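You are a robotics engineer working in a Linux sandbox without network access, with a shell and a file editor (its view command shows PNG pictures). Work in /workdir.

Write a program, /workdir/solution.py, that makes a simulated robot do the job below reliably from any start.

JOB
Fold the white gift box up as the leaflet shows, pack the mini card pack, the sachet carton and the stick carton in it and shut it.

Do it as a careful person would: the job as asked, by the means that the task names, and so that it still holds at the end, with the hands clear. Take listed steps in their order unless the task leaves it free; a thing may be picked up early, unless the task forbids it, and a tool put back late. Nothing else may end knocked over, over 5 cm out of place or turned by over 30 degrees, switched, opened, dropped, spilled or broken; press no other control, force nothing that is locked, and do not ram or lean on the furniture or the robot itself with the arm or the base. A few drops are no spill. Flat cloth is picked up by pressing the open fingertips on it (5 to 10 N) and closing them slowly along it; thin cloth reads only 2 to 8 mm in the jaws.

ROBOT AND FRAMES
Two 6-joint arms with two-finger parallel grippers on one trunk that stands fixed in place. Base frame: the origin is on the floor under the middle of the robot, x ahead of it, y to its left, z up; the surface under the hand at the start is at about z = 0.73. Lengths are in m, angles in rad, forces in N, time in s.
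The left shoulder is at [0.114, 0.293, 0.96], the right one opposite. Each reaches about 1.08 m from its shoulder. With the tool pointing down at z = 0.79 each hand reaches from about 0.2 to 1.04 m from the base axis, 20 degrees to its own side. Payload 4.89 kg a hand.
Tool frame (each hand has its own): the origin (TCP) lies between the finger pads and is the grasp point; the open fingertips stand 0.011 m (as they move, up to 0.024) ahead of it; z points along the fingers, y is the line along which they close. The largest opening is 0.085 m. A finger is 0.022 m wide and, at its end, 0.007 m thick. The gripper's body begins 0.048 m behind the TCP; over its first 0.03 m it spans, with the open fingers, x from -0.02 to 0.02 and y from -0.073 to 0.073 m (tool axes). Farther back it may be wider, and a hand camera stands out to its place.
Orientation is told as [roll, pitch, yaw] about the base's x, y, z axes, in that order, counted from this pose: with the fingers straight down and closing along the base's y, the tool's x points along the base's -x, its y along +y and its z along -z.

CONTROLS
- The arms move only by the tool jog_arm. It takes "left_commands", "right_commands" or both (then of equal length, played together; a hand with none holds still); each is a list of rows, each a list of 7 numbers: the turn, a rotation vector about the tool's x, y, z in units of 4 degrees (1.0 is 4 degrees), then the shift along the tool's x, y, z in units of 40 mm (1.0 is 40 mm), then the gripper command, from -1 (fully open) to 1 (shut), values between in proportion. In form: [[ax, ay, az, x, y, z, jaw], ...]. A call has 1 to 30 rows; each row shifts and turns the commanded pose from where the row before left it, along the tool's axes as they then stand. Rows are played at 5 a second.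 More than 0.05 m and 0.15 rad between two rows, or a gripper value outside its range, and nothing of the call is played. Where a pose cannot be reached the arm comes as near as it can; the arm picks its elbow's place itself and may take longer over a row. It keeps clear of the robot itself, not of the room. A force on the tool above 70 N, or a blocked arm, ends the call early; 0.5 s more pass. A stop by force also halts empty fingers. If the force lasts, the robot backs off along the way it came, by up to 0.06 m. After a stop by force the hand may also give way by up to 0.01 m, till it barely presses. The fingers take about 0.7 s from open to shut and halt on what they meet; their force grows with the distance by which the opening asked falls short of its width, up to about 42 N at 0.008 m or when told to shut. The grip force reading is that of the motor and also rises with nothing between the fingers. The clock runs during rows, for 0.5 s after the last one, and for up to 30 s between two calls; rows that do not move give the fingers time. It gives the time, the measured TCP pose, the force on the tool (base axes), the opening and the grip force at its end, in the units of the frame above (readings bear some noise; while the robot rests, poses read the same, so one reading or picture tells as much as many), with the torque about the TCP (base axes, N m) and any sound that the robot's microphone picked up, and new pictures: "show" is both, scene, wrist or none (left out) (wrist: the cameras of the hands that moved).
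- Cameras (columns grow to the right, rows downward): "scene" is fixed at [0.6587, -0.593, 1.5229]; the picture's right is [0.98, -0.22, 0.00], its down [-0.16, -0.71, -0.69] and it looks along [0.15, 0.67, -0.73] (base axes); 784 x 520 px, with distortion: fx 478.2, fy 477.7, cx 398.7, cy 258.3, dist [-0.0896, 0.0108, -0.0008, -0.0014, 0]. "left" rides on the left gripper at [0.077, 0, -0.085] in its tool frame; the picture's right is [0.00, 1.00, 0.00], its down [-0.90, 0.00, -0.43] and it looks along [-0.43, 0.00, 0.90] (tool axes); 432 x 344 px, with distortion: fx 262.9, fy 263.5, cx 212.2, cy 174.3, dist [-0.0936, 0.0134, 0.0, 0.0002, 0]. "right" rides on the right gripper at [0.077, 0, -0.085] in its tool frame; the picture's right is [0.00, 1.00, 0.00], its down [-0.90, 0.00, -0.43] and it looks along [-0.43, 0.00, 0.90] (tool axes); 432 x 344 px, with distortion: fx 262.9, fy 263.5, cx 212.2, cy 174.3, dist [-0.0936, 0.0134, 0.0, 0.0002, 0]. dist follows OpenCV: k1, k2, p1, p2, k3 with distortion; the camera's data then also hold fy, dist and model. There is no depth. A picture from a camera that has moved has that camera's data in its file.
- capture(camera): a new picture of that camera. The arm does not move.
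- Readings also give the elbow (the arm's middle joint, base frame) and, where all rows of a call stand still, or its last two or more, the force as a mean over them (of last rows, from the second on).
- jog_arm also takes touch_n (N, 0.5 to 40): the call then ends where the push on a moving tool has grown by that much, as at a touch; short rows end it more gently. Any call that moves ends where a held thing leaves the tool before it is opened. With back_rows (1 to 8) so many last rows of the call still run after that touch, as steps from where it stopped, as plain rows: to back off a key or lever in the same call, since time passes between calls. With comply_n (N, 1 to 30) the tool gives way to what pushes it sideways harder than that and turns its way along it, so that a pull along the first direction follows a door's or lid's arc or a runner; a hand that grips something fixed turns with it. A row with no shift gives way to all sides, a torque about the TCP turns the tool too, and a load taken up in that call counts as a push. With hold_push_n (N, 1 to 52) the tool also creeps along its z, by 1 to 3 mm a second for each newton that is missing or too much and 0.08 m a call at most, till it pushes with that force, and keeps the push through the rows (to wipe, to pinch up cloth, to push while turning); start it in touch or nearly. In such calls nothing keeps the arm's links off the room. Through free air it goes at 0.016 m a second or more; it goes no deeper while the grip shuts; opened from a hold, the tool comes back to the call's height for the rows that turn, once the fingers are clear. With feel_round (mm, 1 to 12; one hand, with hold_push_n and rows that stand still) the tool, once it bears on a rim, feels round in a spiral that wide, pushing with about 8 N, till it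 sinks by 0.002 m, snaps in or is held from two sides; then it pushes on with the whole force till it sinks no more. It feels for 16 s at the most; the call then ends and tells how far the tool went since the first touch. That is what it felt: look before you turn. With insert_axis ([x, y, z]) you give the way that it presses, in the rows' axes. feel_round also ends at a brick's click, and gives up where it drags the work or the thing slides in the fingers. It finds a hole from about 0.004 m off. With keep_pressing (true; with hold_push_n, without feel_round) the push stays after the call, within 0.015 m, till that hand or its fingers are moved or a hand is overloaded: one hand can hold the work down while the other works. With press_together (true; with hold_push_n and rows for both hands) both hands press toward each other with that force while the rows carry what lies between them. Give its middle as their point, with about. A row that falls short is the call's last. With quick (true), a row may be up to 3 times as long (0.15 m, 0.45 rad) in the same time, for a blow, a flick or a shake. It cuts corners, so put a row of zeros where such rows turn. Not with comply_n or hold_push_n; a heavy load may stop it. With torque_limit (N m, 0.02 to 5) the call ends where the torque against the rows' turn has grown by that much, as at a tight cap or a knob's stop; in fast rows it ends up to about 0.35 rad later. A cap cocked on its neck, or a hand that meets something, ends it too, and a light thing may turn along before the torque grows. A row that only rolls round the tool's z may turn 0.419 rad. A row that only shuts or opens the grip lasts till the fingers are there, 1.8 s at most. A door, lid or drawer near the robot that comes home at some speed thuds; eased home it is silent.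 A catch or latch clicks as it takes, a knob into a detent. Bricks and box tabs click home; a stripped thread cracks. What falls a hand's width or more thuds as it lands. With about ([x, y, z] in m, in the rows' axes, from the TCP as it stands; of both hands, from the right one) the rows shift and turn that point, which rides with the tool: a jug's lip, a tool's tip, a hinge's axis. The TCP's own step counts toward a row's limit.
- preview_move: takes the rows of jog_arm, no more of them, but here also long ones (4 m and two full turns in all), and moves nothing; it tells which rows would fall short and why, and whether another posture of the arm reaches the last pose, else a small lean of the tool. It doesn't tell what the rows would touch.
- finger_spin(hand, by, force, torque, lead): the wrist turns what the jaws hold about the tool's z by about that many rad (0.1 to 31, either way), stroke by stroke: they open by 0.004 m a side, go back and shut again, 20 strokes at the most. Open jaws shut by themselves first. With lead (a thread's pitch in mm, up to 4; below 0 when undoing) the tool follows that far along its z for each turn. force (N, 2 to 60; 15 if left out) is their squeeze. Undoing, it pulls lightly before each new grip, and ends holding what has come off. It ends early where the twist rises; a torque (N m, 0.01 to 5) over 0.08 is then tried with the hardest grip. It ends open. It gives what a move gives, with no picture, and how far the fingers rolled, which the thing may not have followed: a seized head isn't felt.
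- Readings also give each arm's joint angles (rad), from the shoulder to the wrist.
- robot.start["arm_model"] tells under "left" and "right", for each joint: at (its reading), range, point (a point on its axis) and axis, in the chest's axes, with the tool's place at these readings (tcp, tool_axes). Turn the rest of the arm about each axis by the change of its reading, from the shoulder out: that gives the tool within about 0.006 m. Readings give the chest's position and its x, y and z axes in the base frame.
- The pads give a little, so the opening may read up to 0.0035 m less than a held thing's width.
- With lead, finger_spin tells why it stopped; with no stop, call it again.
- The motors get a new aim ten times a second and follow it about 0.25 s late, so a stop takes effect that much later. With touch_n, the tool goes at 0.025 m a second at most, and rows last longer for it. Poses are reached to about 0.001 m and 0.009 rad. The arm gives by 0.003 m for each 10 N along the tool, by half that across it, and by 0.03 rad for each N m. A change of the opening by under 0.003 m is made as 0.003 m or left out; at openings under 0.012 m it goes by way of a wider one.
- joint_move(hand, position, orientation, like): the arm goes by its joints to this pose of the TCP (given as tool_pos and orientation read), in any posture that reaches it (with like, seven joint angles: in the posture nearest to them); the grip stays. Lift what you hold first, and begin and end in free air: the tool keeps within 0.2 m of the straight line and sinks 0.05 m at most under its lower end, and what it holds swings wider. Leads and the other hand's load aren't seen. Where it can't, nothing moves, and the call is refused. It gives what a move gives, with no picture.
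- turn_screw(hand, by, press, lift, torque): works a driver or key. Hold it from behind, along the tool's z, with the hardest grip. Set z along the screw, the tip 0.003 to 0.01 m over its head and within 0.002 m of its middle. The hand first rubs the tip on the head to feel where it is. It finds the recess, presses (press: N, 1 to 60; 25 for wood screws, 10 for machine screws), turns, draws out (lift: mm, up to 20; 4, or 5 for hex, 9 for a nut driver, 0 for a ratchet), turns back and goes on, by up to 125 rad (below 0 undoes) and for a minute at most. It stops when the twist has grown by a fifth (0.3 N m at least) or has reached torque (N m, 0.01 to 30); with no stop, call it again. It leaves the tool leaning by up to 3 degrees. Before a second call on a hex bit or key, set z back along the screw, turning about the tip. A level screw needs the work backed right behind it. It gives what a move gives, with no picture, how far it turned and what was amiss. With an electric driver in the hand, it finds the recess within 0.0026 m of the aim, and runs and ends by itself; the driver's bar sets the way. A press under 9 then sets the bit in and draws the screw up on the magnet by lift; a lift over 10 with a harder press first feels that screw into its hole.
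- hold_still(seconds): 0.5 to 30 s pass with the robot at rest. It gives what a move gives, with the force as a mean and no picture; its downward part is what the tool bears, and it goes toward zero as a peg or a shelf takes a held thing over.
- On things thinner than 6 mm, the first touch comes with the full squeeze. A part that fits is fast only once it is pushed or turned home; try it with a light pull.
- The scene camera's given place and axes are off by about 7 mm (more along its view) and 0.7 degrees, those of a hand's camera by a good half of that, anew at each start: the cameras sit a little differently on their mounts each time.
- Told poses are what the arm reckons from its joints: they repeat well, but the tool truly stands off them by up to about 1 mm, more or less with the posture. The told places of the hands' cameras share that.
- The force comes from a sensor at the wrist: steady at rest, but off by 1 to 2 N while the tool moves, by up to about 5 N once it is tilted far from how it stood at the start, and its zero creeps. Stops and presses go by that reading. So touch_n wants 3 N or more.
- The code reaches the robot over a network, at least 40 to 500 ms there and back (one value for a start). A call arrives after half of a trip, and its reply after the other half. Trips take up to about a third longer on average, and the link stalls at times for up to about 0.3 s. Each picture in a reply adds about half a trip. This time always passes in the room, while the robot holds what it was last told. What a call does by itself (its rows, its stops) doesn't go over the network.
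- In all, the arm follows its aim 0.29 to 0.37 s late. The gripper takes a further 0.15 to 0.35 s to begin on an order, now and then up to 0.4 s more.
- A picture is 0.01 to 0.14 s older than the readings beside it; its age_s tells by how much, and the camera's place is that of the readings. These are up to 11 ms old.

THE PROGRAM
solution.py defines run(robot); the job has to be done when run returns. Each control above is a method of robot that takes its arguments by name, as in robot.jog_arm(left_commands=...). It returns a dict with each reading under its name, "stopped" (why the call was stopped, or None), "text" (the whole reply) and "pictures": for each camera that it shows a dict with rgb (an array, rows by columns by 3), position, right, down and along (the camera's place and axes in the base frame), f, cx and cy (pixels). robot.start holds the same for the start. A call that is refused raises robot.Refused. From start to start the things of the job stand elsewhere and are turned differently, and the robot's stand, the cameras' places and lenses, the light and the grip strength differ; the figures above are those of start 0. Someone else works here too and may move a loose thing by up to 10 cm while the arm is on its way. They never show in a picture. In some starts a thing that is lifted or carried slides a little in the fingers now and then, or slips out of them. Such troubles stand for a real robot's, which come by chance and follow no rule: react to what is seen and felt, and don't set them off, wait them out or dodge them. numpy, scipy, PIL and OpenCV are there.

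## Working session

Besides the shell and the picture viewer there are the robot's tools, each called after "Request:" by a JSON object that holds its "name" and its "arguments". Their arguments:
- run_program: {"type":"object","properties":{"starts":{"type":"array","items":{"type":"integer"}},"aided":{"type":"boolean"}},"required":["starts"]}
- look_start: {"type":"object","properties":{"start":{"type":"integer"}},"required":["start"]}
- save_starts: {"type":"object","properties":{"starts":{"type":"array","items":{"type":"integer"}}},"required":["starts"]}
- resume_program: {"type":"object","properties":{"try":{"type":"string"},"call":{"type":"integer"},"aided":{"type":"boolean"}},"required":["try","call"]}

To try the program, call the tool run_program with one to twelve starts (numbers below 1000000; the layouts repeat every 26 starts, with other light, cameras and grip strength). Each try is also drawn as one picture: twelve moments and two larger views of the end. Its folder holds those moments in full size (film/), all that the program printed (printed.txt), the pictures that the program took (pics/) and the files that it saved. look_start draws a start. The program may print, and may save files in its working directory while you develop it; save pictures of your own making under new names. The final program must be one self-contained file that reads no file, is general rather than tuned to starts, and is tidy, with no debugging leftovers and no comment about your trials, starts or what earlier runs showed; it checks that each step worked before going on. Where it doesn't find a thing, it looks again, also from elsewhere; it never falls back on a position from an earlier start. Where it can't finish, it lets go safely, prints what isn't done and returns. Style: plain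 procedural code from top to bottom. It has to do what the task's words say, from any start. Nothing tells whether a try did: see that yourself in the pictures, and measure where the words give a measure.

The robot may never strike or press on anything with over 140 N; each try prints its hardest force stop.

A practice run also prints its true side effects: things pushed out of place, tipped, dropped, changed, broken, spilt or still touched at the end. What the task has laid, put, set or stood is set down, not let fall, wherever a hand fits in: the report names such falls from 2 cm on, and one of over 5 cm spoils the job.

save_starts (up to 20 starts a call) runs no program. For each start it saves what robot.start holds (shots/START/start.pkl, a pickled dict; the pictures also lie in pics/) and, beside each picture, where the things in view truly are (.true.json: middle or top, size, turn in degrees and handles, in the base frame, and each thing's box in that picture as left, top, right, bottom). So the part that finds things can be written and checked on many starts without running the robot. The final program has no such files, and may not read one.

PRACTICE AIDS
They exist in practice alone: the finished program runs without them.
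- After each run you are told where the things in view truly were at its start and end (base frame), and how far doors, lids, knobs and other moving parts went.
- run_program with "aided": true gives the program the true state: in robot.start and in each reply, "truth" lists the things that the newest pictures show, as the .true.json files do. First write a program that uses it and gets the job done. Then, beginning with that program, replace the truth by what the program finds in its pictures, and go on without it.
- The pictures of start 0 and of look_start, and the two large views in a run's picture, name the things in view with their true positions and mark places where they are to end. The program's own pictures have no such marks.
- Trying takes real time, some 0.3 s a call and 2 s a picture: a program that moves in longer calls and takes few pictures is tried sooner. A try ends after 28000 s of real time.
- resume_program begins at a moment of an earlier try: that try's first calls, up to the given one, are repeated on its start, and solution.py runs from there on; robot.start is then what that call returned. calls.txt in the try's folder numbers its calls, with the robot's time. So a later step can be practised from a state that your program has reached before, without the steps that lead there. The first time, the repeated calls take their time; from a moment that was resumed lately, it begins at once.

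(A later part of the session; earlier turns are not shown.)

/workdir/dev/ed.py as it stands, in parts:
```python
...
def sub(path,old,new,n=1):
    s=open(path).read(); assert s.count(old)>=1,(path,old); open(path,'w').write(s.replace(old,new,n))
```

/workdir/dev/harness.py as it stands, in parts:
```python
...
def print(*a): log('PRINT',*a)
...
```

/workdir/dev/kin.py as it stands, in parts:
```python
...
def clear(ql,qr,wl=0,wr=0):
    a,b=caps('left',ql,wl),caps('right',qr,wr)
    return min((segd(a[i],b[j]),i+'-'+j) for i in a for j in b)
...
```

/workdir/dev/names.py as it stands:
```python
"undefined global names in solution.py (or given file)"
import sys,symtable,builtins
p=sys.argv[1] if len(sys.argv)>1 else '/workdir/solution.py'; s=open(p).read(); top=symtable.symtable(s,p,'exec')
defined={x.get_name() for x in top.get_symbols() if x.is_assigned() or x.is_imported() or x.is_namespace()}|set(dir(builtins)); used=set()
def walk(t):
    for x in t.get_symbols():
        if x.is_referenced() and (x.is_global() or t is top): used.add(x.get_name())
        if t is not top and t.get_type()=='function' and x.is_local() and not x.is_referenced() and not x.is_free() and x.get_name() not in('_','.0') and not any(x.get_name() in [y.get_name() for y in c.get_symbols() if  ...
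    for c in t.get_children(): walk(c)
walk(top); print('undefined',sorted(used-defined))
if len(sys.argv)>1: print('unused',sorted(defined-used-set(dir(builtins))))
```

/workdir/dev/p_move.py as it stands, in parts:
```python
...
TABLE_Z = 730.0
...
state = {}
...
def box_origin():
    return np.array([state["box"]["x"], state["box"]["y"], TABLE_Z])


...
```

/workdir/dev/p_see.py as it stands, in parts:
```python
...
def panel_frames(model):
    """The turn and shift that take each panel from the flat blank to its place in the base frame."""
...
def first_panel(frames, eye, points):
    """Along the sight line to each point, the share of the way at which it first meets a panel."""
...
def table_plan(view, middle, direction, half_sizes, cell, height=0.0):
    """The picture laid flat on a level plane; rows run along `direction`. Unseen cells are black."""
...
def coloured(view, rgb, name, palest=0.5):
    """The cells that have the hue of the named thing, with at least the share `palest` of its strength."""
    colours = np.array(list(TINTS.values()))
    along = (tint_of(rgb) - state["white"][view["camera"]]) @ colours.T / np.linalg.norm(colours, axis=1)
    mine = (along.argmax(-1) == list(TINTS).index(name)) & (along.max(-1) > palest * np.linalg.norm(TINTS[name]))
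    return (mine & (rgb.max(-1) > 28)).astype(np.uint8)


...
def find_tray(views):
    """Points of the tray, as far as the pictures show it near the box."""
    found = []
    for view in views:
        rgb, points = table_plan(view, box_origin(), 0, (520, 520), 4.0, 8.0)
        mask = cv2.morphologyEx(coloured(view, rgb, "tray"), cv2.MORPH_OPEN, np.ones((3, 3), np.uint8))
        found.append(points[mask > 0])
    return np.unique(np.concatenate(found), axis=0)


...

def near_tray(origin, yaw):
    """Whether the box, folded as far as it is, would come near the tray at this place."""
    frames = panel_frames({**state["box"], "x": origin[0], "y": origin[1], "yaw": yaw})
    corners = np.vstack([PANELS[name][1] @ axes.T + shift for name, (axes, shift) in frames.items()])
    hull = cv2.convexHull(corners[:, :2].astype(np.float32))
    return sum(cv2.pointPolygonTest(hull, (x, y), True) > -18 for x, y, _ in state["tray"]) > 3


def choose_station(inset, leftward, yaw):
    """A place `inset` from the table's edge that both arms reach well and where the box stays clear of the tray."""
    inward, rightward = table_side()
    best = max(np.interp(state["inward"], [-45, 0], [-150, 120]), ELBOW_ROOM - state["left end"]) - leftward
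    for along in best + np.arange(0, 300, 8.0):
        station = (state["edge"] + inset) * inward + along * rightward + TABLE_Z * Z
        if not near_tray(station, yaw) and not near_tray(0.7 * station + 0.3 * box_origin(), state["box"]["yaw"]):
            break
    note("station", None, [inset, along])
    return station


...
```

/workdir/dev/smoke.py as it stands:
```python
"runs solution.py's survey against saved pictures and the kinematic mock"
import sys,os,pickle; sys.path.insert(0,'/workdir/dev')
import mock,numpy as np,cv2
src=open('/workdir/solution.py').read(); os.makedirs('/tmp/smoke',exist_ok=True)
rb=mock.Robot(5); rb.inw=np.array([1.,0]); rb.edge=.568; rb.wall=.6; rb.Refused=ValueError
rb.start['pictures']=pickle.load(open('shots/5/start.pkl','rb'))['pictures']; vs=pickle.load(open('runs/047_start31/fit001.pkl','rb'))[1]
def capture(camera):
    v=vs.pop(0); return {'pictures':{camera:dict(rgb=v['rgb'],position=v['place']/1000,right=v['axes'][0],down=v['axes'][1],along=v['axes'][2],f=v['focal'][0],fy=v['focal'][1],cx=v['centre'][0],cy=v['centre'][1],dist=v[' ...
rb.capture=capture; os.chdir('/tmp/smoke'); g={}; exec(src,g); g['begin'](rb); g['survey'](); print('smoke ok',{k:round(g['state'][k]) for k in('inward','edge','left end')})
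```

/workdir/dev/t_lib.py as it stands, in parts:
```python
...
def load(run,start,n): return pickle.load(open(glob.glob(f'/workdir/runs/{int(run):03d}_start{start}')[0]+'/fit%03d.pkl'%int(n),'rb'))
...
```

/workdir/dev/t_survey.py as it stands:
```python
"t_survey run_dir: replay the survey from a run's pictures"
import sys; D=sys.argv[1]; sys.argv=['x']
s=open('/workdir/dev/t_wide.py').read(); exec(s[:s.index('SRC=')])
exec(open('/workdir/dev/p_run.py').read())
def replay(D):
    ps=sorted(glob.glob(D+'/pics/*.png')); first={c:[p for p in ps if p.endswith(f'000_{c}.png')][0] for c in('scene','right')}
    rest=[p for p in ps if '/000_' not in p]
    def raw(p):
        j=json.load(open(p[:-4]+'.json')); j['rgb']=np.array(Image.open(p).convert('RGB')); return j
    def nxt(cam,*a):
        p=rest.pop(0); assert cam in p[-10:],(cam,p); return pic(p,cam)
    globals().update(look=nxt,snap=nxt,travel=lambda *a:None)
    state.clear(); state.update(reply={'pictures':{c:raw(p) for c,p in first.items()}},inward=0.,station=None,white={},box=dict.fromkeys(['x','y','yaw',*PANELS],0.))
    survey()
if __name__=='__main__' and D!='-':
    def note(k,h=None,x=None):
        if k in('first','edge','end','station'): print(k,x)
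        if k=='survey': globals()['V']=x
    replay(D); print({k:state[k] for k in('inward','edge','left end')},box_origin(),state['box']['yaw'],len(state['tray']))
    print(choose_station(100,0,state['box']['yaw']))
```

```bash
cd /workdir && sed -n 85,135p dev/p_fold.py; cat dev/ed.py; cat > /tmp/e1.py <<'EOF'
exec(open('/workdir/dev/ed.py').read())
sub(S,'''    """Points of the tray, as far as the pictures show it near the box."""
    found = []
    for view in views:
        rgb, points = table_plan(view, box_origin(), 0, (520, 520), 4.0, 8.0)
        mask = cv2.morphologyEx(coloured(view, rgb, "tray"), cv2.MORPH_OPEN, np.ones((3, 3), np.uint8))
        found.append(points[mask > 0])
    return np.unique(np.concatenate(found), axis=0)
''','''    """Points of the tray, as far as the pictures show it beside the box. The arms' caps have its hue but are bright."""
    found = []
    for view in views:
        rgb, points = table_plan(view, box_origin(), 0, (520, 520), 4.0, 8.0)
        dark = rgb.max(2) < 0.75 * np.percentile(view["rgb"], 95)
        mask = cv2.morphologyEx(coloured(view, rgb, "tray") * dark, cv2.MORPH_OPEN, np.ones((3, 3), np.uint8))
        found.append(points[mask > 0])
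    points = np.unique(np.concatenate(found), axis=0)
    return points[np.isinf(first_panel(panel_frames(state["box"]), box_origin() + 1e6 * Z, points))]
''')
sub(S,'''def near_tray(origin, yaw):
    """Whether the box, folded as far as it is, would come near the tray at this place."""''','''def crowding(origin, yaw):
    """How many points of the tray the box, folded as far as it is, would come near at this place."""''')
sub(S,'''for x, y, _ in state["tray"]) > 3''','''for x, y, _ in state["tray"])''')
sub(S,'''    for along in best + np.arange(0, 300, 8.0):
        station = (state["edge"] + inset) * inward + along * rightward + TABLE_Z * Z
        if not near_tray(station, yaw) and not near_tray(0.7 * station + 0.3 * box_origin(), state["box"]["yaw"]):
            break
    note("station", None, [inset, along])
    return station
''','''    stations, counts = [], []
    for along in best + np.arange(0, 300, 8.0):
        stations.append((state["edge"] + inset) * inward + along * rightward + TABLE_Z * Z)
        on_the_way = 0.7 * stations[-1] + 0.3 * box_origin()
        counts.append(max(crowding(stations[-1], yaw), crowding(on_the_way, state["box"]["yaw"])))
        if counts[-1] <= 3:
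            break
    note("station", None, [inset, along, along - best])
    return stations[np.argmin(counts)]
''')
EOF
python /tmp/e1.py
cat > /tmp/t126.py <<'EOF'
import sys,os; sys.argv=['x','-']
exec(open('/workdir/dev/t_survey.py').read())
import pickle
R=[]
def note(k,h=None,x=None):
    if k=='station': R.append(np.round(x[1:]).tolist())
for f in sorted(glob.glob('/tmp/sv_*.pkl')):
    st,V=pickle.load(open(f,'rb')); state.clear(); state.update(st); R.clear()
    n0=len(state['tray']); choose_station(100,0,state['box']['yaw'])
    state['tray']=find_tray(V); choose_station(100,0,state['box']['yaw'])
    print(f[8:-4],n0,len(state['tray']),R)
EOF
python /tmp/t126.py
```

```text
        move("right", [at(grip, axes, 25), at(grip, axes)], rest=3)
        note("pinched", "right", None)
        begin, begin_yaw, path = box_origin(), state["box"]["yaw"], []
        for share in np.linspace(0.1, 1, 10):
            set_box(begin + share * (origin - begin), begin_yaw + share * wrap(yaw - begin_yaw))
            path.append(at(grip, axes))
        move("right", path, step=20, rest=1)
        move("right", [shifted("right", 0 * X, 50)], rest=3)
        locate(y=20)
    raise Unfinished("the box could not be slid to its place")


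def place_box(inset, leftward, yaw):
    state["station"] = choose_station(inset, leftward, yaw), yaw
    slide_box(4)


def carry_out(step, limits, y=0.0):
    """Do a step, then measure the named panels' angles; do it over, a little harder, while one is out of its limits."""
    folded = {name: sum(limit) / 2 for name, limit in limits.items()}
    sprung = {name: 0.6 * angle for name, angle in folded.items()}
    for attempt in range(3):
        if state["station"]:
            slide_box(10)
        try:
            step(attempt)
        except Unfinished as trouble:
            print("Trouble:", trouble)
        clear_hands()
        locate(*limits, y=y, guesses=(folded, sprung, {}))
        amiss = [name for name, (low, high) in limits.items() if not low <= state["box"][name] <= high]
        note("amiss", None, amiss)
        if not amiss:
            return
    raise Unfinished("not in place: " + ", ".join(amiss))


def drag_to_edge():
    """Draw the blank to the table's edge under two fingertips."""
    for _ in range(7):
        way = (choose_station(100, 0, state["box"]["yaw"]) - box_origin()) @ box_axes()
        if np.linalg.norm(way) < 18:
            return
        stroke = way * min(1.4, 240 / np.linalg.norm(way))
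        start = 70 * table_side()[1] @ box_axes() - 0.15 * stroke
        while stretch("right", to_world(start)) > 895 and start[1] < 240:
            start += 5 * Y
        go_over("right", start + 9 * Z, attitude(0), 85, height=90)
        move("right", [at(start - 2 * Z, attitude(0), 85)], step=LANDING)
        move("right", [at(start + stroke - 2 * Z, attitude(0), 85)], step=15)
        set_box(to_world(0.66 * stroke), state["box"]["yaw"])
M,S,F,P,L=[f'/workdir/dev/p_{x}.py' for x in('move','see','fold','pack','lid')]; H='/workdir/dev/harness.py'; K='/workdir/dev/mock.py'
def sub(path,old,new,n=1):
    s=open(path).read(); assert s.count(old)>=1,(path,old); open(path,'w').write(s.replace(old,new,n))
075_start100 2476 2476 [[-150.0, 0.0], [-150.0, 0.0]]
075_start105 1515 1515 [[14.0, 24.0], [14.0, 24.0]]
075_start70 3476 3476 [[119.0, 0.0], [119.0, 0.0]]
075_start71 2774 2768 [[120.0, 0.0], [120.0, 0.0]]
075_start73 2990 2990 [[120.0, 0.0], [120.0, 0.0]]
075_start76 3377 3377 [[120.0, 0.0], [120.0, 0.0]]
075_start84 3444 3444 [[120.0, 0.0], [120.0, 0.0]]
075_start86 2825 2825 [[120.0, 0.0], [120.0, 0.0]]
075_start88 3387 3387 [[120.0, 0.0], [120.0, 0.0]]
075_start92 3367 3367 [[120.0, 0.0], [120.0, 0.0]]
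075_start95 3412 3412 [[120.0, 0.0], [120.0, 0.0]]
075_start98 2615 2615 [[4.0, 24.0], [4.0, 24.0]]
077_start103 3448 3448 [[120.0, 0.0], [120.0, 0.0]]
077_start104 3378 3378 [[120.0, 0.0], [120.0, 0.0]]
077_start106 2142 2142 [[-150.0, 0.0], [-150.0, 0.0]]
077_start107 2672 2672 [[-149.0, 0.0], [-149.0, 0.0]]
077_start108 2464 2464 [[-150.0, 0.0], [-150.0, 0.0]]
077_start111 3222 3222 [[120.0, 0.0], [120.0, 0.0]]
077_start113 2028 2019 [[-148.0, 0.0], [-148.0, 0.0]]
077_start115 3347 3347 [[120.0, 0.0], [120.0, 0.0]]
077_start117 3380 3380 [[120.0, 0.0], [120.0, 0.0]]
077_start119 3411 3410 [[120.0, 0.0], [120.0, 0.0]]
077_start120 3439 3439 [[120.0, 0.0], [120.0, 0.0]]
077_start138 3266 3266 [[120.0, 0.0], [120.0, 0.0]]
079_start109 3458 3458 [[120.0, 0.0], [120.0, 0.0]]
079_start110 3459 3459 [[120.0, 0.0], [120.0, 0.0]]
079_start114 2549 2549 [[120.0, 0.0], [120.0, 0.0]]
079_start116 2844 2843 [[120.0, 0.0], [120.0, 0.0]]
079_start118 3346 3346 [[120.0, 0.0], [120.0, 0.0]]
079_start121 2919 2919 [[120.0, 0.0], [120.0, 0.0]]
079_start122 3171 3171 [[120.0, 0.0], [120.0, 0.0]]
079_start123 2404 2395 [[120.0, 0.0], [120.0, 0.0]]
079_start124 3027 2603 [[280.0, 296.0], [8.0, 24.0]]
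079_start126 2443 2443 [[-149.0, 0.0], [-149.0, 0.0]]
079_start127 3349 3349 [[120.0, 0.0], [120.0, 0.0]]
079_start131 1745 1745 [[20.0, 32.0], [20.0, 32.0]]
```

```bash
cd /workdir && dev/final; python dev/names.py solution.py | grep -v "unused local"; python dev/smoke.py 2>&1 | tail -3; mkdir -p bak/final3 && cp solution.py dev/p_*.py bak/final3/; awk 'length>120' solution.py | wc -l; diff bak/final2/solution.py solution.py
```

```text
1429 lines; longest 120
undefined []
unused ['run']
smoke ok {'inward': 0, 'edge': 569, 'left end': 594}
0
655c655
<     """Points of the tray, as far as the pictures show it near the box."""
---
>     """Points of the tray, as far as the pictures show it beside the box. The arms' caps have its hue but are bright."""
659c659,660
<         mask = cv2.morphologyEx(coloured(view, rgb, "tray"), cv2.MORPH_OPEN, np.ones((3, 3), np.uint8))
---
>         dark = rgb.max(2) < 0.75 * np.percentile(view["rgb"], 95)
>         mask = cv2.morphologyEx(coloured(view, rgb, "tray") * dark, cv2.MORPH_OPEN, np.ones((3, 3), np.uint8))
661c662,663
<     return np.unique(np.concatenate(found), axis=0)
---
>     points = np.unique(np.concatenate(found), axis=0)
>     return points[np.isinf(first_panel(panel_frames(state["box"]), box_origin() + 1e6 * Z, points))]
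691,692c693,694
< def near_tray(origin, yaw):
<     """Whether the box, folded as far as it is, would come near the tray at this place."""
---
> def crowding(origin, yaw):
>     """How many points of the tray the box, folded as far as it is, would come near at this place."""
696c698
<     return sum(cv2.pointPolygonTest(hull, (x, y), True) > -18 for x, y, _ in state["tray"]) > 3
---
>     return sum(cv2.pointPolygonTest(hull, (x, y), True) > -18 for x, y, _ in state["tray"])
702a705
>     stations, counts = [], []
704,705c707,710
<         station = (state["edge"] + inset) * inward + along * rightward + TABLE_Z * Z
<         if not near_tray(station, yaw) and not near_tray(0.7 * station + 0.3 * box_origin(), state["box"]["yaw"]):
---
>         stations.append((state["edge"] + inset) * inward + along * rightward + TABLE_Z * Z)
>         on_the_way = 0.7 * stations[-1] + 0.3 * box_origin()
>         counts.append(max(crowding(stations[-1], yaw), crowding(on_the_way, state["box"]["yaw"])))
>         if counts[-1] <= 3:
707c712
<     return station
---
>     return stations[np.argmin(counts)]
```

Request:
{"name": "run_program", "arguments": {"starts": [150,125,128,129,130,132,133,134,135,136,137,139]}}

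```text
start 150: the program ran to its end; ended at 834 s after 305 calls; force stops 0; side effects: none; picture: runs/080_start150/film.png
truly, at the start (base frame, m): white gift box middle [0.515, -0.587, 0.731], turned 153.0 degrees; mini card pack middle [0.755, -0.301, 0.742], turned 55.0 degrees; white gift box inside top [0.514, -0.588, 0.733], turned 153.0 degrees; sachet carton middle [0.689, -0.255, 0.742], turned 54.0 degrees; stick carton middle [0.81, -0.339, 0.742], turned 56.0 degrees; white gift box front wall middle [0.566, -0.488, 0.731], turned to -0.0 degrees (shut 90.0, open 0.0); white gift box wall top middle [0.581, -0.46, 0.731], turned to -0.0 degrees (shut 90.0, open 0.0); white gift box right side middle [0.399, -0.527, 0.731], turned to 0.0 degrees (shut 90.0, open 0.0); white gift box right front ear middle [0.449, -0.431, 0.731], turned to -0.0 degrees (shut 90.0, open 0.0); white gift box inner wall middle [0.596, -0.431, 0.731], turned to -0.0 degrees (shut 90.0, open 0.0); white gift box back wall middle [0.464, -0.685, 0.731], turned to -0.0 degrees (shut 90.0, open 0.0); white gift box left side middle [0.631, -0.647, 0.731], turned to 0.0 degrees (shut 90.0, open 0.0); white gift box left front ear middle [0.68, -0.551, 0.731], turned to -0.0 degrees (shut 90.0, open 0.0); white gift box right back ear middle [0.35, -0.622, 0.731], turned to 0.0 degrees (shut 90.0, open 0.0); white gift box left back ear middle [0.581, -0.742, 0.731], turned to 0.0 degrees (shut 90.0, open 0.0); white gift box lid middle [0.415, -0.779, 0.731], turned to 0.0 degrees (shut 90.0, open 0.0)
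truly, at the end (base frame, m): mini card pack middle [0.594, -0.445, 0.741], turned -45.0 degrees; sachet carton middle [0.53, -0.382, 0.741], turned -45.0 degrees; stick carton middle [0.519, -0.453, 0.741], turned -45.0 degrees; white gift box lid middle [0.554, -0.421, 0.789], turned to 92.3 degrees (shut 90.0, open 0.0); white gift box wall top middle [0.615, -0.36, 0.79], turned to 87.8 degrees (shut 90.0, open 0.0); white gift box left lid wing middle [0.624, -0.485, 0.767], turned to 95.4 degrees (shut 90.0, open 0.0); white gift box left side middle [0.631, -0.488, 0.761], turned to 89.5 degrees (shut 90.0, open 0.0); white gift box lid flap middle [0.609, -0.366, 0.764], turned to 87.5 degrees (shut 90.0, open 0.0); white gift box inner wall middle [0.612, -0.363, 0.761], turned to 91.5 degrees (shut 90.0, open 0.0); white gift box back wall middle [0.501, -0.474, 0.761], turned to 87.9 degrees (shut 90.0, open 0.0); white gift box front wall middle [0.617, -0.358, 0.761], turned to 89.5 degrees (shut 90.0, open 0.0); white gift box right lid wing middle [0.489, -0.351, 0.767], turned to 94.8 degrees (shut 90.0, open 0.0); white gift box right side middle [0.487, -0.344, 0.761], turned to 89.5 degrees (shut 90.0, open 0.0); gift tray middle [0.745, -0.294, 0.736], turned 55.0 degrees; box leaflet middle [0.754, -0.821, 0.863], turned -130.0 degrees
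truly, parts that move: white gift box front wall turns from 90 (shut) to 0 (open) degrees: -0 at the start, -0 to 90.4 on the way, 89.5 at the end; white gift box wall top turns from 90 (shut) to 0 (open) degrees: -0 at the start, -0 to 96.8 on the way, 87.8 at the end; white gift box right side turns from 90 (shut) to 0 (open) degrees: 0 at the start, 0 to 147.7 on the way, 89.5 at the end; white gift box right front ear turns from 90 (shut) to 0 (open) degrees: -0 at the start, -30.8 to 155.7 on the way, 89.6 at the end; white gift box inner wall turns from 90 (shut) to 0 (open) degrees: -0 at the start, -0 to 108.9 on the way, 91.5 at the end; white gift box back wall turns from 90 (shut) to 0 (open) degrees: -0 at the start, -0.3 to 90.4 on the way, 87.9 at the end; white gift box left side turns from 90 (shut) to 0 (open) degrees: 0 at the start, 0 to 149.4 on the way, 89.5 at the end; white gift box left front ear turns from 90 (shut) to 0 (open) degrees: -0 at the start, -38.2 to 150.8 on the way, 89.6 at the end
The box is folded, packed and shut.

start 125: the program ran to its end; ended at 885 s after 283 calls; force stops 0; side effects: none; picture: runs/080_start125/film.png
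truly, at the start (base frame, m): white gift box middle [0.792, -0.005, 0.731], turned -176.0 degrees; mini card pack middle [0.787, 0.353, 0.742], turned 149.0 degrees; white gift box inside top [0.792, -0.007, 0.733], turned -176.0 degrees; sachet carton middle [0.746, 0.284, 0.742], turned 148.0 degrees; stick carton middle [0.821, 0.41, 0.742], turned 150.0 degrees; white gift box right back ear middle [0.67, -0.122, 0.731], turned to 0.0 degrees (shut 90.0, open 0.0); white gift box right side middle [0.662, -0.015, 0.731], turned to 0.0 degrees (shut 90.0, open 0.0); white gift box right lid wing middle [0.689, -0.233, 0.731], turned to 0.0 degrees (shut 90.0, open 0.0); white gift box right front ear middle [0.654, 0.093, 0.731], turned to -0.0 degrees (shut 90.0, open 0.0); white gift box back wall middle [0.8, -0.116, 0.731], turned to -0.0 degrees (shut 90.0, open 0.0); white gift box lid middle [0.808, -0.221, 0.731], turned to 0.0 degrees (shut 90.0, open 0.0); gift tray middle [0.781, 0.342, 0.736], turned 149.0 degrees
truly, at the end (base frame, m): white gift box middle [0.689, -0.029, 0.731], turned -180.0 degrees; mini card pack middle [0.734, -0.026, 0.741], turned -179.0 degrees; white gift box inside top [0.689, -0.031, 0.733], turned -180.0 degrees; sachet carton middle [0.647, -0.028, 0.741], turned -179.0 degrees; stick carton middle [0.69, -0.085, 0.741], turned -180.0 degrees; white gift box lid middle [0.689, -0.036, 0.789], turned to 92.5 degrees (shut 90.0, open 0.0); white gift box wall top middle [0.689, 0.049, 0.79], turned to 89.2 degrees (shut 90.0, open 0.0); white gift box left lid wing middle [0.784, -0.033, 0.767], turned to 95.4 degrees (shut 90.0, open 0.0); white gift box left side middle [0.791, -0.029, 0.761], turned to 89.5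 degrees (shut 90.0, open 0.0); white gift box lid flap middle [0.689, 0.041, 0.764], turned to 87.4 degrees (shut 90.0, open 0.0); white gift box left back ear middle [0.762, -0.107, 0.761], turned to 89.5 degrees (shut 90.0, open 0.0); white gift box inner wall middle [0.689, 0.046, 0.761], turned to 90.1 degrees (shut 90.0, open 0.0); white gift box back wall middle [0.69, -0.112, 0.761], turned to 87.9 degrees (shut 90.0, open 0.0); white gift box front wall middle [0.689, 0.053, 0.761], turned to 89.5 degrees (shut 90.0, open 0.0); white gift box right lid wing middle [0.594, -0.033, 0.767], turned to 94.7 degrees (shut 90.0, open 0.0); white gift box right back ear middle [0.617, -0.108, 0.761], turned to 89.5 degrees (shut 90.0, open 0.0)
truly, parts that move: white gift box right back ear turns from 90 (shut) to 0 (open) degrees: 0 at the start, -38 to 154.3 on the way, 89.5 at the end; white gift box right side turns from 90 (shut) to 0 (open) degrees: 0 at the start, 0 to 149.4 on the way, 89.7 at the end; white gift box right lid wing turns from 90 (shut) to 0 (open) degrees: 0 at the start, 0 to 160.3 on the way, 94.7 at the end; white gift box right front ear turns from 90 (shut) to 0 (open) degrees: -0 at the start, -38 to 157 on the way, 89.6 at the end; white gift box back wall turns from 90 (shut) to 0 (open) degrees: -0 at the start, -0.1 to 90.4 on the way, 87.9 at the end; white gift box lid turns from 90 (shut) to 0 (open) degrees: 0 at the start, -0.5 to 92.6 on the way, 92.5 at the end; white gift box lid flap turns from 90 (shut) to 0 (open) degrees: 0 at the start, 0 to 135 on the way, 87.4 at the end; white gift box left lid wing turns from 90 (shut) to 0 (open) degrees: 0 at the start, 0 to 161.5 on the way, 95.4 at the end
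The box is folded, packed and shut.

start 128: the program ran to its end; ended at 814 s after 291 calls; force stops 0; side effects: none; picture: runs/080_start128/film.png
truly, at the start (base frame, m): white gift box middle [0.792, 0.102, 0.731], turned 179.0 degrees; mini card pack middle [0.895, 0.46, 0.742], turned 160.0 degrees; white gift box inside top [0.792, 0.1, 0.733], turned 179.0 degrees; sachet carton middle [0.867, 0.385, 0.742], turned 159.0 degrees; stick carton middle [0.919, 0.523, 0.742], turned 161.0 degrees; white gift box right lid wing middle [0.67, -0.117, 0.731], turned to 0.0 degrees (shut 90.0, open 0.0); white gift box right back ear middle [0.66, -0.004, 0.731], turned to 0.0 degrees (shut 90.0, open 0.0); white gift box lid middle [0.789, -0.115, 0.731], turned to 0.0 degrees (shut 90.0, open 0.0); white gift box back wall middle [0.79, -0.009, 0.731], turned to -0.0 degrees (shut 90.0, open 0.0); white gift box lid flap middle [0.788, -0.216, 0.731], turned to 0.0 degrees (shut 90.0, open 0.0); white gift box right side middle [0.661, 0.103, 0.731], turned to 0.0 degrees (shut 90.0, open 0.0); white gift box left lid wing middle [0.908, -0.12, 0.731], turned to 0.0 degrees (shut 90.0, open 0.0); white gift box left back ear middle [0.921, -0.008, 0.731], turned to 0.0 degrees (shut 90.0, open 0.0); white gift box right front ear middle [0.663, 0.211, 0.731], turned to -0.0 degrees (shut 90.0, open 0.0); white gift box left side middle [0.922, 0.1, 0.731], turned to 0.0 degrees (shut 90.0, open 0.0); white gift box front wall middle [0.793, 0.212, 0.731], turned to -0.0 degrees (shut 90.0, open 0.0)
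truly, at the end (base frame, m): white gift box middle [0.69, -0.027, 0.731], turned -179.0 degrees; mini card pack middle [0.735, -0.023, 0.741], turned -179.0 degrees; white gift box inside top [0.69, -0.029, 0.733], turned -179.0 degrees; sachet carton middle [0.648, -0.024, 0.741], turned -179.0 degrees; stick carton middle [0.693, -0.082, 0.741], turned -179.0 degrees; white gift box lid middle [0.69, -0.034, 0.789], turned to 92.2 degrees (shut 90.0, open 0.0); white gift box wall top middle [0.689, 0.051, 0.789], turned to 91.3 degrees (shut 90.0, open 0.0); white gift box left lid wing middle [0.785, -0.03, 0.767], turned to 93.8 degrees (shut 90.0, open 0.0); white gift box left side middle [0.792, -0.026, 0.761], turned to 89.5 degrees (shut 90.0, open 0.0); white gift box lid flap middle [0.689, 0.043, 0.765], turned to 87.6 degrees (shut 90.0, open 0.0); white gift box left back ear middle [0.763, -0.105, 0.761], turned to 89.5 degrees (shut 90.0, open 0.0); white gift box back wall middle [0.691, -0.11, 0.761], turned to 87.8 degrees (shut 90.0, open 0.0); white gift box inner wall middle [0.689, 0.047, 0.761], turned to 88.0 degrees (shut 90.0, open 0.0); white gift box front wall middle [0.689, 0.055, 0.761], turned to 89.5 degrees (shut 90.0, open 0.0); white gift box right lid wing middle [0.595, -0.032, 0.767], turned to 94.5 degrees (shut 90.0, open 0.0); white gift box right back ear middle [0.618, -0.106, 0.761], turned to 89.5 degrees (shut 90.0, open 0.0)
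truly, parts that move: white gift box right lid wing turns from 90 (shut) to 0 (open) degrees: 0 at the start, 0 to 160.5 on the way, 94.5 at the end; white gift box right back ear turns from 90 (shut) to 0 (open) degrees: 0 at the start, -37.7 to 152.9 on the way, 89.5 at the end; white gift box lid turns from 90 (shut) to 0 (open) degrees: 0 at the start, -0.6 to 92.3 on the way, 92.2 at the end; white gift box back wall turns from 90 (shut) to 0 (open) degrees: -0 at the start, -0.1 to 90.4 on the way, 87.8 at the end; white gift box lid flap turns from 90 (shut) to 0 (open) degrees: 0 at the start, 0 to 135.2 on the way, 87.6 at the end; white gift box right side turns from 90 (shut) to 0 (open) degrees: 0 at the start, 0 to 149.4 on the way, 89.4 at the end; white gift box left lid wing turns from 90 (shut) to 0 (open) degrees: 0 at the start, 0 to 159.4 on the way, 93.8 at the end; white gift box left back ear turns from 90 (shut) to 0 (open) degrees: 0 at the start, -27.9 to 153.8 on the way, 89.5 at the end
The box is folded, packed and shut.

start 129: the program ran to its end; ended at 830 s after 291 calls; force stops 0; side effects: none; picture: runs/080_start129/film.png
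truly, at the start (base frame, m): white gift box middle [0.771, -0.003, 0.731], turned -176.0 degrees; mini card pack middle [0.832, 0.352, 0.742], turned 89.0 degrees; white gift box inside top [0.771, -0.005, 0.733], turned -176.0 degrees; sachet carton middle [0.752, 0.354, 0.742], turned 88.0 degrees; stick carton middle [0.899, 0.35, 0.742], turned 90.0 degrees; gift tray middle [0.82, 0.352, 0.736], turned 89.0 degrees; white gift box right back ear middle [0.647, -0.119, 0.731], turned to 0.0 degrees (shut 90.0, open 0.0); white gift box right side middle [0.64, -0.012, 0.731], turned to 0.0 degrees (shut 90.0, open 0.0); white gift box inner wall middle [0.76, 0.171, 0.731], turned to -0.0 degrees (shut 90.0, open 0.0); white gift box right lid wing middle [0.665, -0.23, 0.731], turned to 0.0 degrees (shut 90.0, open 0.0); white gift box back wall middle [0.778, -0.114, 0.731], turned to -0.0 degrees (shut 90.0, open 0.0); white gift box right front ear middle [0.634, 0.096, 0.731], turned to -0.0 degrees (shut 90.0, open 0.0); white gift box wall top middle [0.762, 0.139, 0.731], turned to -0.0 degrees (shut 90.0, open 0.0); white gift box lid middle [0.784, -0.219, 0.731], turned to 0.0 degrees (shut 90.0, open 0.0); white gift box front wall middle [0.764, 0.107, 0.731], turned to -0.0 degrees (shut 90.0, open 0.0); white gift box lid flap middle [0.791, -0.32, 0.731], turned to 0.0 degrees (shut 90.0, open 0.0)
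truly, at the end (base frame, m): white gift box middle [0.69, -0.031, 0.731], turned -180.0 degrees; mini card pack middle [0.736, -0.027, 0.741], turned -179.0 degrees; white gift box inside top [0.69, -0.032, 0.733], turned -180.0 degrees; sachet carton middle [0.649, -0.026, 0.741], turned -180.0 degrees; stick carton middle [0.689, -0.084, 0.741], turned 180.0 degrees; white gift box lid middle [0.69, -0.038, 0.79], turned to 92.0 degrees (shut 90.0, open 0.0); white gift box wall top middle [0.69, 0.048, 0.79], turned to 90.4 degrees (shut 90.0, open 0.0); white gift box left lid wing middle [0.785, -0.034, 0.767], turned to 94.5 degrees (shut 90.0, open 0.0); white gift box left side middle [0.792, -0.03, 0.761], turned to 89.4 degrees (shut 90.0, open 0.0); white gift box lid flap middle [0.69, 0.04, 0.765], turned to 87.8 degrees (shut 90.0, open 0.0); white gift box left back ear middle [0.763, -0.109, 0.761], turned to 89.5 degrees (shut 90.0, open 0.0); white gift box inner wall middle [0.69, 0.044, 0.761], turned to 88.8 degrees (shut 90.0, open 0.0); white gift box back wall middle [0.69, -0.113, 0.761], turned to 87.8 degrees (shut 90.0, open 0.0); white gift box front wall middle [0.69, 0.051, 0.761], turned to 89.5 degrees (shut 90.0, open 0.0); white gift box right lid wing middle [0.595, -0.035, 0.767], turned to 95.1 degrees (shut 90.0, open 0.0); white gift box right back ear middle [0.618, -0.109, 0.761], turned to 89.5 degrees (shut 90.0, open 0.0)
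truly, parts that move: white gift box right back ear turns from 90 (shut) to 0 (open) degrees: 0 at the start, -35.2 to 153.9 on the way, 89.5 at the end; white gift box right side turns from 90 (shut) to 0 (open) degrees: 0 at the start, 0 to 148.8 on the way, 89.4 at the end; white gift box inner wall turns from 90 (shut) to 0 (open) degrees: -0 at the start, -0 to 108.8 on the way, 88.8 at the end; white gift box right lid wing turns from 90 (shut) to 0 (open) degrees: 0 at the start, 0 to 161.2 on the way, 95.1 at the end; white gift box back wall turns from 90 (shut) to 0 (open) degrees: -0 at the start, -0.1 to 90.4 on the way, 87.8 at the end; white gift box right front ear turns from 90 (shut) to 0 (open) degrees: -0 at the start, -35.3 to 155 on the way, 89.6 at the end; white gift box wall top turns from 90 (shut) to 0 (open) degrees: -0 at the start, -0 to 97.9 on the way, 90.4 at the end; white gift box lid turns from 90 (shut) to 0 (open) degrees: 0 at the start, -0.5 to 92.1 on the way, 92 at the end
The box is folded, packed and shut.

start 130: the program ran to its end; ended at 827 s after 286 calls; force stops 0; side effects: none; picture: runs/080_start130/film.png
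truly, at the start (base frame, m): white gift box middle [0.771, 0.045, 0.731], turned -163.0 degrees; mini card pack middle [0.84, 0.388, 0.742], turned -49.0 degrees; white gift box inside top [0.771, 0.043, 0.733], turned -163.0 degrees; sachet carton middle [0.9, 0.441, 0.742], turned -50.0 degrees; stick carton middle [0.79, 0.344, 0.742], turned -48.0 degrees; white gift box right back ear middle [0.677, -0.096, 0.731], turned to 0.0 degrees (shut 90.0, open 0.0); white gift box right side middle [0.646, 0.007, 0.731], turned to 0.0 degrees (shut 90.0, open 0.0); white gift box inner wall middle [0.72, 0.212, 0.731], turned to -0.0 degrees (shut 90.0, open 0.0); white gift box right front ear middle [0.615, 0.11, 0.731], turned to -0.0 degrees (shut 90.0, open 0.0); white gift box wall top middle [0.73, 0.182, 0.731], turned to -0.0 degrees (shut 90.0, open 0.0); white gift box right lid wing middle [0.719, -0.2, 0.731], turned to 0.0 degrees (shut 90.0, open 0.0); white gift box front wall middle [0.739, 0.151, 0.731], turned to -0.0 degrees (shut 90.0, open 0.0); gift tray middle [0.849, 0.397, 0.736], turned -49.0 degrees; white gift box back wall middle [0.803, -0.062, 0.731], turned to -0.0 degrees (shut 90.0, open 0.0); white gift box lid middle [0.833, -0.163, 0.731], turned to 0.0 degrees (shut 90.0, open 0.0)
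truly, at the end (base frame, m): white gift box middle [0.69, -0.03, 0.731], turned -180.0 degrees; mini card pack middle [0.733, -0.027, 0.741], turned 0.0 degrees; white gift box inside top [0.69, -0.031, 0.733], turned -180.0 degrees; sachet carton middle [0.643, -0.026, 0.741], turned 0.0 degrees; stick carton middle [0.688, -0.085, 0.741], turned 0.0 degrees; white gift box lid middle [0.69, -0.037, 0.789], turned to 92.8 degrees (shut 90.0, open 0.0); white gift box wall top middle [0.689, 0.049, 0.789], turned to 90.5 degrees (shut 90.0, open 0.0); white gift box left lid wing middle [0.785, -0.033, 0.766], turned to 94.4 degrees (shut 90.0, open 0.0); white gift box left side middle [0.792, -0.029, 0.761], turned to 89.6 degrees (shut 90.0, open 0.0); white gift box lid flap middle [0.689, 0.041, 0.763], turned to 87.0 degrees (shut 90.0, open 0.0); white gift box left back ear middle [0.763, -0.108, 0.761], turned to 89.5 degrees (shut 90.0, open 0.0); white gift box inner wall middle [0.689, 0.045, 0.761], turned to 88.8 degrees (shut 90.0, open 0.0); white gift box front wall middle [0.689, 0.052, 0.761], turned to 89.5 degrees (shut 90.0, open 0.0); white gift box back wall middle [0.69, -0.112, 0.761], turned to 87.9 degrees (shut 90.0, open 0.0); white gift box right lid wing middle [0.594, -0.034, 0.766], turned to 93.5 degrees (shut 90.0, open 0.0); white gift box right back ear middle [0.618, -0.108, 0.761], turned to 89.5 degrees (shut 90.0, open 0.0)
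truly, parts that move: white gift box right back ear turns from 90 (shut) to 0 (open) degrees: 0 at the start, -35.2 to 156.9 on the way, 89.5 at the end; white gift box right side turns from 90 (shut) to 0 (open) degrees: 0 at the start, 0 to 148.8 on the way, 89.6 at the end; white gift box inner wall turns from 90 (shut) to 0 (open) degrees: -0 at the start, -0 to 108.7 on the way, 88.8 at the end; white gift box right front ear turns from 90 (shut) to 0 (open) degrees: -0 at the start, -35.3 to 155.9 on the way, 89.6 at the end; white gift box wall top turns from 90 (shut) to 0 (open) degrees: -0 at the start, -0 to 97.2 on the way, 90.5 at the end; white gift box right lid wing turns from 90 (shut) to 0 (open) degrees: 0 at the start, 0 to 158.6 on the way, 93.5 at the end; white gift box front wall turns from 90 (shut) to 0 (open) degrees: -0 at the start, -0 to 90.4 on the way, 89.5 at the end; white gift box back wall turns from 90 (shut) to 0 (open) degrees: -0 at the start, -0.1 to 90.4 on the way, 87.9 at the end
The box is folded, packed and shut.

start 132: the program ran to its end; ended at 855 s after 307 calls; force stops 0; side effects: none; picture: runs/080_start132/film.png
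truly, at the start (base frame, m): white gift box middle [0.661, -0.377, 0.731], turned 136.0 degrees; mini card pack middle [0.944, -0.113, 0.742], turned 99.0 degrees; white gift box inside top [0.66, -0.378, 0.733], turned 136.0 degrees; sachet carton middle [0.865, -0.126, 0.742], turned 98.0 degrees; stick carton middle [1.01, -0.102, 0.742], turned 100.0 degrees; white gift box right back ear middle [0.493, -0.364, 0.731], turned to 0.0 degrees (shut 90.0, open 0.0); white gift box right side middle [0.567, -0.286, 0.731], turned to 0.0 degrees (shut 90.0, open 0.0); white gift box back wall middle [0.585, -0.457, 0.731], turned to -0.0 degrees (shut 90.0, open 0.0); white gift box right lid wing middle [0.423, -0.453, 0.731], turned to 0.0 degrees (shut 90.0, open 0.0); white gift box lid middle [0.512, -0.533, 0.731], turned to 0.0 degrees (shut 90.0, open 0.0); white gift box right front ear middle [0.641, -0.209, 0.731], turned to -0.0 degrees (shut 90.0, open 0.0); white gift box front wall middle [0.738, -0.297, 0.731], turned to -0.0 degrees (shut 90.0, open 0.0); white gift box left back ear middle [0.681, -0.545, 0.731], turned to 0.0 degrees (shut 90.0, open 0.0); white gift box lid flap middle [0.442, -0.606, 0.731], turned to 0.0 degrees (shut 90.0, open 0.0); white gift box left lid wing middle [0.596, -0.618, 0.731], turned to 0.0 degrees (shut 90.0, open 0.0); white gift box left side middle [0.756, -0.467, 0.731], turned to 0.0 degrees (shut 90.0, open 0.0)
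truly, at the end (base frame, m): white gift box middle [0.656, -0.319, 0.731], turned 135.0 degrees; mini card pack middle [0.691, -0.348, 0.741], turned -45.0 degrees; sachet carton middle [0.627, -0.285, 0.741], turned -45.0 degrees; stick carton middle [0.618, -0.358, 0.741], turned -45.0 degrees; white gift box lid middle [0.651, -0.324, 0.788], turned to 93.3 degrees (shut 90.0, open 0.0); white gift box wall top middle [0.711, -0.263, 0.79], turned to 89.7 degrees (shut 90.0, open 0.0); white gift box left lid wing middle [0.721, -0.389, 0.765], turned to 95.0 degrees (shut 90.0, open 0.0); white gift box left side middle [0.729, -0.391, 0.761], turned to 89.6 degrees (shut 90.0, open 0.0); white gift box lid flap middle [0.705, -0.269, 0.761], turned to 86.5 degrees (shut 90.0, open 0.0); white gift box back wall middle [0.598, -0.378, 0.761], turned to 87.9 degrees (shut 90.0, open 0.0); white gift box inner wall middle [0.709, -0.266, 0.761], turned to 89.6 degrees (shut 90.0, open 0.0); white gift box front wall middle [0.714, -0.261, 0.761], turned to 89.5 degrees (shut 90.0, open 0.0); white gift box right front ear middle [0.66, -0.213, 0.761], turned to 89.6 degrees (shut 90.0, open 0.0); white gift box right lid wing middle [0.586, -0.255, 0.765], turned to 95.3 degrees (shut 90.0, open 0.0); white gift box right side middle [0.584, -0.248, 0.761], turned to 89.7 degrees (shut 90.0, open 0.0); box leaflet middle [0.869, -0.629, 0.863], turned -137.0 degrees
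truly, parts that move: white gift box right back ear turns from 90 (shut) to 0 (open) degrees: 0 at the start, -40.5 to 157.6 on the way, 89.8 at the end; white gift box right side turns from 90 (shut) to 0 (open) degrees: 0 at the start, 0 to 150.1 on the way, 89.7 at the end; white gift box back wall turns from 90 (shut) to 0 (open) degrees: -0 at the start, -0.4 to 90.4 on the way, 87.9 at the end; white gift box right lid wing turns from 90 (shut) to 0 (open) degrees: 0 at the start, 0 to 161.8 on the way, 95.3 at the end; white gift box lid turns from 90 (shut) to 0 (open) degrees: 0 at the start, -0.5 to 93.5 on the way, 93.3 at the end; white gift box right front ear turns from 90 (shut) to 0 (open) degrees: -0 at the start, -40.5 to 152.8 on the way, 89.6 at the end; white gift box front wall turns from 90 (shut) to 0 (open) degrees: -0 at the start, -0 to 90.4 on the way, 89.5 at the end; white gift box left back ear turns from 90 (shut) to 0 (open) degrees: 0 at the start, -30.8 to 153 on the way, 89.5 at the end
The box is folded, packed and shut.

start 133: the program ran to its end; ended at 823 s after 295 calls; force stops 0; side effects: none; picture: runs/080_start133/film.png
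truly, at the start (base frame, m): white gift box middle [0.695, -0.421, 0.731], turned 134.0 degrees; mini card pack middle [0.89, -0.117, 0.742], turned 130.0 degrees; white gift box inside top [0.694, -0.422, 0.733], turned 134.0 degrees; sachet carton middle [0.829, -0.168, 0.742], turned 129.0 degrees; stick carton middle [0.941, -0.074, 0.742], turned 131.0 degrees; white gift box right lid wing middle [0.453, -0.486, 0.731], turned to 0.0 degrees (shut 90.0, open 0.0); white gift box right back ear middle [0.527, -0.4, 0.731], turned to 0.0 degrees (shut 90.0, open 0.0); white gift box lid middle [0.538, -0.57, 0.731], turned to 0.0 degrees (shut 90.0, open 0.0); white gift box lid flap middle [0.465, -0.639, 0.731], turned to 0.0 degrees (shut 90.0, open 0.0); white gift box back wall middle [0.615, -0.497, 0.731], turned to -0.0 degrees (shut 90.0, open 0.0); white gift box right side middle [0.605, -0.326, 0.731], turned to 0.0 degrees (shut 90.0, open 0.0); white gift box left lid wing middle [0.618, -0.659, 0.731], turned to 0.0 degrees (shut 90.0, open 0.0); white gift box left back ear middle [0.707, -0.59, 0.731], turned to 0.0 degrees (shut 90.0, open 0.0); white gift box right front ear middle [0.683, -0.252, 0.731], turned to -0.0 degrees (shut 90.0, open 0.0); white gift box left side middle [0.785, -0.515, 0.731], turned to 0.0 degrees (shut 90.0, open 0.0); white gift box front wall middle [0.775, -0.344, 0.731], turned to -0.0 degrees (shut 90.0, open 0.0)
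truly, at the end (base frame, m): white gift box middle [0.659, -0.315, 0.731], turned 135.0 degrees; mini card pack middle [0.694, -0.343, 0.741], turned 135.0 degrees; white gift box inside top [0.658, -0.316, 0.733], turned 135.0 degrees; sachet carton middle [0.632, -0.282, 0.741], turned 136.0 degrees; stick carton middle [0.622, -0.354, 0.741], turned 135.0 degrees; white gift box lid middle [0.654, -0.32, 0.788], turned to 93.4 degrees (shut 90.0, open 0.0); white gift box wall top middle [0.714, -0.259, 0.789], turned to 91.2 degrees (shut 90.0, open 0.0); white gift box left side middle [0.731, -0.387, 0.761], turned to 89.5 degrees (shut 90.0, open 0.0); white gift box lid flap middle [0.708, -0.265, 0.761], turned to 86.5 degrees (shut 90.0, open 0.0); white gift box back wall middle [0.601, -0.374, 0.761], turned to 87.9 degrees (shut 90.0, open 0.0); white gift box left front ear middle [0.765, -0.31, 0.761], turned to 89.6 degrees (shut 90.0, open 0.0); white gift box inner wall middle [0.711, -0.262, 0.761], turned to 88.1 degrees (shut 90.0, open 0.0); white gift box front wall middle [0.716, -0.257, 0.761], turned to 89.5 degrees (shut 90.0, open 0.0); white gift box right front ear middle [0.663, -0.209, 0.761], turned to 89.6 degrees (shut 90.0, open 0.0); white gift box right side middle [0.586, -0.244, 0.761], turned to 89.5 degrees (shut 90.0, open 0.0); gift tray middle [0.881, -0.125, 0.736], turned 130.0 degrees
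truly, parts that move: white gift box right lid wing turns from 90 (shut) to 0 (open) degrees: 0 at the start, 0 to 161.5 on the way, 94.5 at the end; white gift box right back ear turns from 90 (shut) to 0 (open) degrees: 0 at the start, -32 to 158.2 on the way, 89.5 at the end; white gift box lid turns from 90 (shut) to 0 (open) degrees: 0 at the start, -0.5 to 93.4 on the way, 93.4 at the end; white gift box lid flap turns from 90 (shut) to 0 (open) degrees: 0 at the start, 0 to 132.6 on the way, 86.5 at the end; white gift box back wall turns from 90 (shut) to 0 (open) degrees: -0 at the start, -0.1 to 90.5 on the way, 87.9 at the end; white gift box right side turns from 90 (shut) to 0 (open) degrees: 0 at the start, 0 to 148 on the way, 89.5 at the end; white gift box left lid wing turns from 90 (shut) to 0 (open) degrees: 0 at the start, 0 to 160.2 on the way, 93.9 at the end; white gift box left back ear turns from 90 (shut) to 0 (open) degrees: 0 at the start, -27.9 to 153.3 on the way, 89.5 at the end
The box is folded, packed and shut.

start 134: the program ran to its end; ended at 842 s after 299 calls; force stops 0; side effects: none; picture: runs/080_start134/film.png
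truly, at the start (base frame, m): white gift box middle [0.686, -0.357, 0.731], turned 148.0 degrees; mini card pack middle [0.95, -0.117, 0.742], turned -86.0 degrees; white gift box inside top [0.685, -0.358, 0.733], turned 148.0 degrees; sachet carton middle [1.03, -0.112, 0.742], turned -87.0 degrees; stick carton middle [0.883, -0.121, 0.742], turned -85.0 degrees; white gift box right back ear middle [0.518, -0.38, 0.731], turned to 0.0 degrees (shut 90.0, open 0.0); white gift box right lid wing middle [0.468, -0.481, 0.731], turned to 0.0 degrees (shut 90.0, open 0.0); white gift box back wall middle [0.627, -0.451, 0.731], turned to -0.0 degrees (shut 90.0, open 0.0); white gift box right side middle [0.574, -0.288, 0.731], turned to 0.0 degrees (shut 90.0, open 0.0); white gift box lid middle [0.572, -0.541, 0.731], turned to 0.0 degrees (shut 90.0, open 0.0); white gift box right front ear middle [0.631, -0.197, 0.731], turned to -0.0 degrees (shut 90.0, open 0.0); white gift box lid flap middle [0.519, -0.627, 0.731], turned to 0.0 degrees (shut 90.0, open 0.0); white gift box left back ear middle [0.74, -0.517, 0.731], turned to 0.0 degrees (shut 90.0, open 0.0); white gift box left lid wing middle [0.672, -0.607, 0.731], turned to 0.0 degrees (shut 90.0, open 0.0); white gift box front wall middle [0.744, -0.263, 0.731], turned to -0.0 degrees (shut 90.0, open 0.0); white gift box left side middle [0.797, -0.426, 0.731], turned to 0.0 degrees (shut 90.0, open 0.0)
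truly, at the end (base frame, m): white gift box middle [0.656, -0.322, 0.731], turned 135.0 degrees; mini card pack middle [0.69, -0.348, 0.741], turned 135.0 degrees; sachet carton middle [0.629, -0.288, 0.741], turned 135.0 degrees; stick carton middle [0.617, -0.358, 0.741], turned 135.0 degrees; white gift box lid middle [0.651, -0.327, 0.788], turned to 93.0 degrees (shut 90.0, open 0.0); white gift box wall top middle [0.711, -0.267, 0.79], turned to 89.2 degrees (shut 90.0, open 0.0); white gift box left lid wing middle [0.72, -0.393, 0.766], turned to 95.0 degrees (shut 90.0, open 0.0); white gift box left side middle [0.727, -0.395, 0.761], turned to 89.6 degrees (shut 90.0, open 0.0); white gift box lid flap middle [0.705, -0.273, 0.762], turned to 86.8 degrees (shut 90.0, open 0.0); white gift box left front ear middle [0.762, -0.318, 0.761], turned to 89.6 degrees (shut 90.0, open 0.0); white gift box inner wall middle [0.708, -0.27, 0.761], turned to 90.1 degrees (shut 90.0, open 0.0); white gift box back wall middle [0.597, -0.381, 0.761], turned to 87.9 degrees (shut 90.0, open 0.0); white gift box front wall middle [0.714, -0.265, 0.761], turned to 89.5 degrees (shut 90.0, open 0.0); white gift box right lid wing middle [0.586, -0.258, 0.766], turned to 94.7 degrees (shut 90.0, open 0.0); white gift box right front ear middle [0.66, -0.216, 0.761], turned to 89.6 degrees (shut 90.0, open 0.0); white gift box right side middle [0.584, -0.25, 0.761], turned to 89.5 degrees (shut 90.0, open 0.0)
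truly, parts that move: white gift box right back ear turns from 90 (shut) to 0 (open) degrees: 0 at the start, -32.8 to 158.6 on the way, 89.5 at the end; white gift box right lid wing turns from 90 (shut) to 0 (open) degrees: 0 at the start, 0 to 160.8 on the way, 94.7 at the end; white gift box back wall turns from 90 (shut) to 0 (open) degrees: -0 at the start, -0.3 to 90.4 on the way, 87.9 at the end; white gift box right side turns from 90 (shut) to 0 (open) degrees: 0 at the start, 0 to 148.2 on the way, 89.5 at the end; white gift box lid turns from 90 (shut) to 0 (open) degrees: 0 at the start, -0.5 to 93.1 on the way, 93 at the end; white gift box right front ear turns from 90 (shut) to 0 (open) degrees: -0 at the start, -32.9 to 151.4 on the way, 89.6 at the end; white gift box lid flap turns from 90 (shut) to 0 (open) degrees: 0 at the start, 0 to 134.2 on the way, 86.8 at the end; white gift box left back ear turns from 90 (shut) to 0 (open) degrees: 0 at the start, -27.9 to 154.1 on the way, 89.5 at the end
The box is folded, packed and shut.

start 135: the program ran to its end; ended at 849 s after 286 calls; force stops 0; side effects: none; picture: runs/080_start135/film.png
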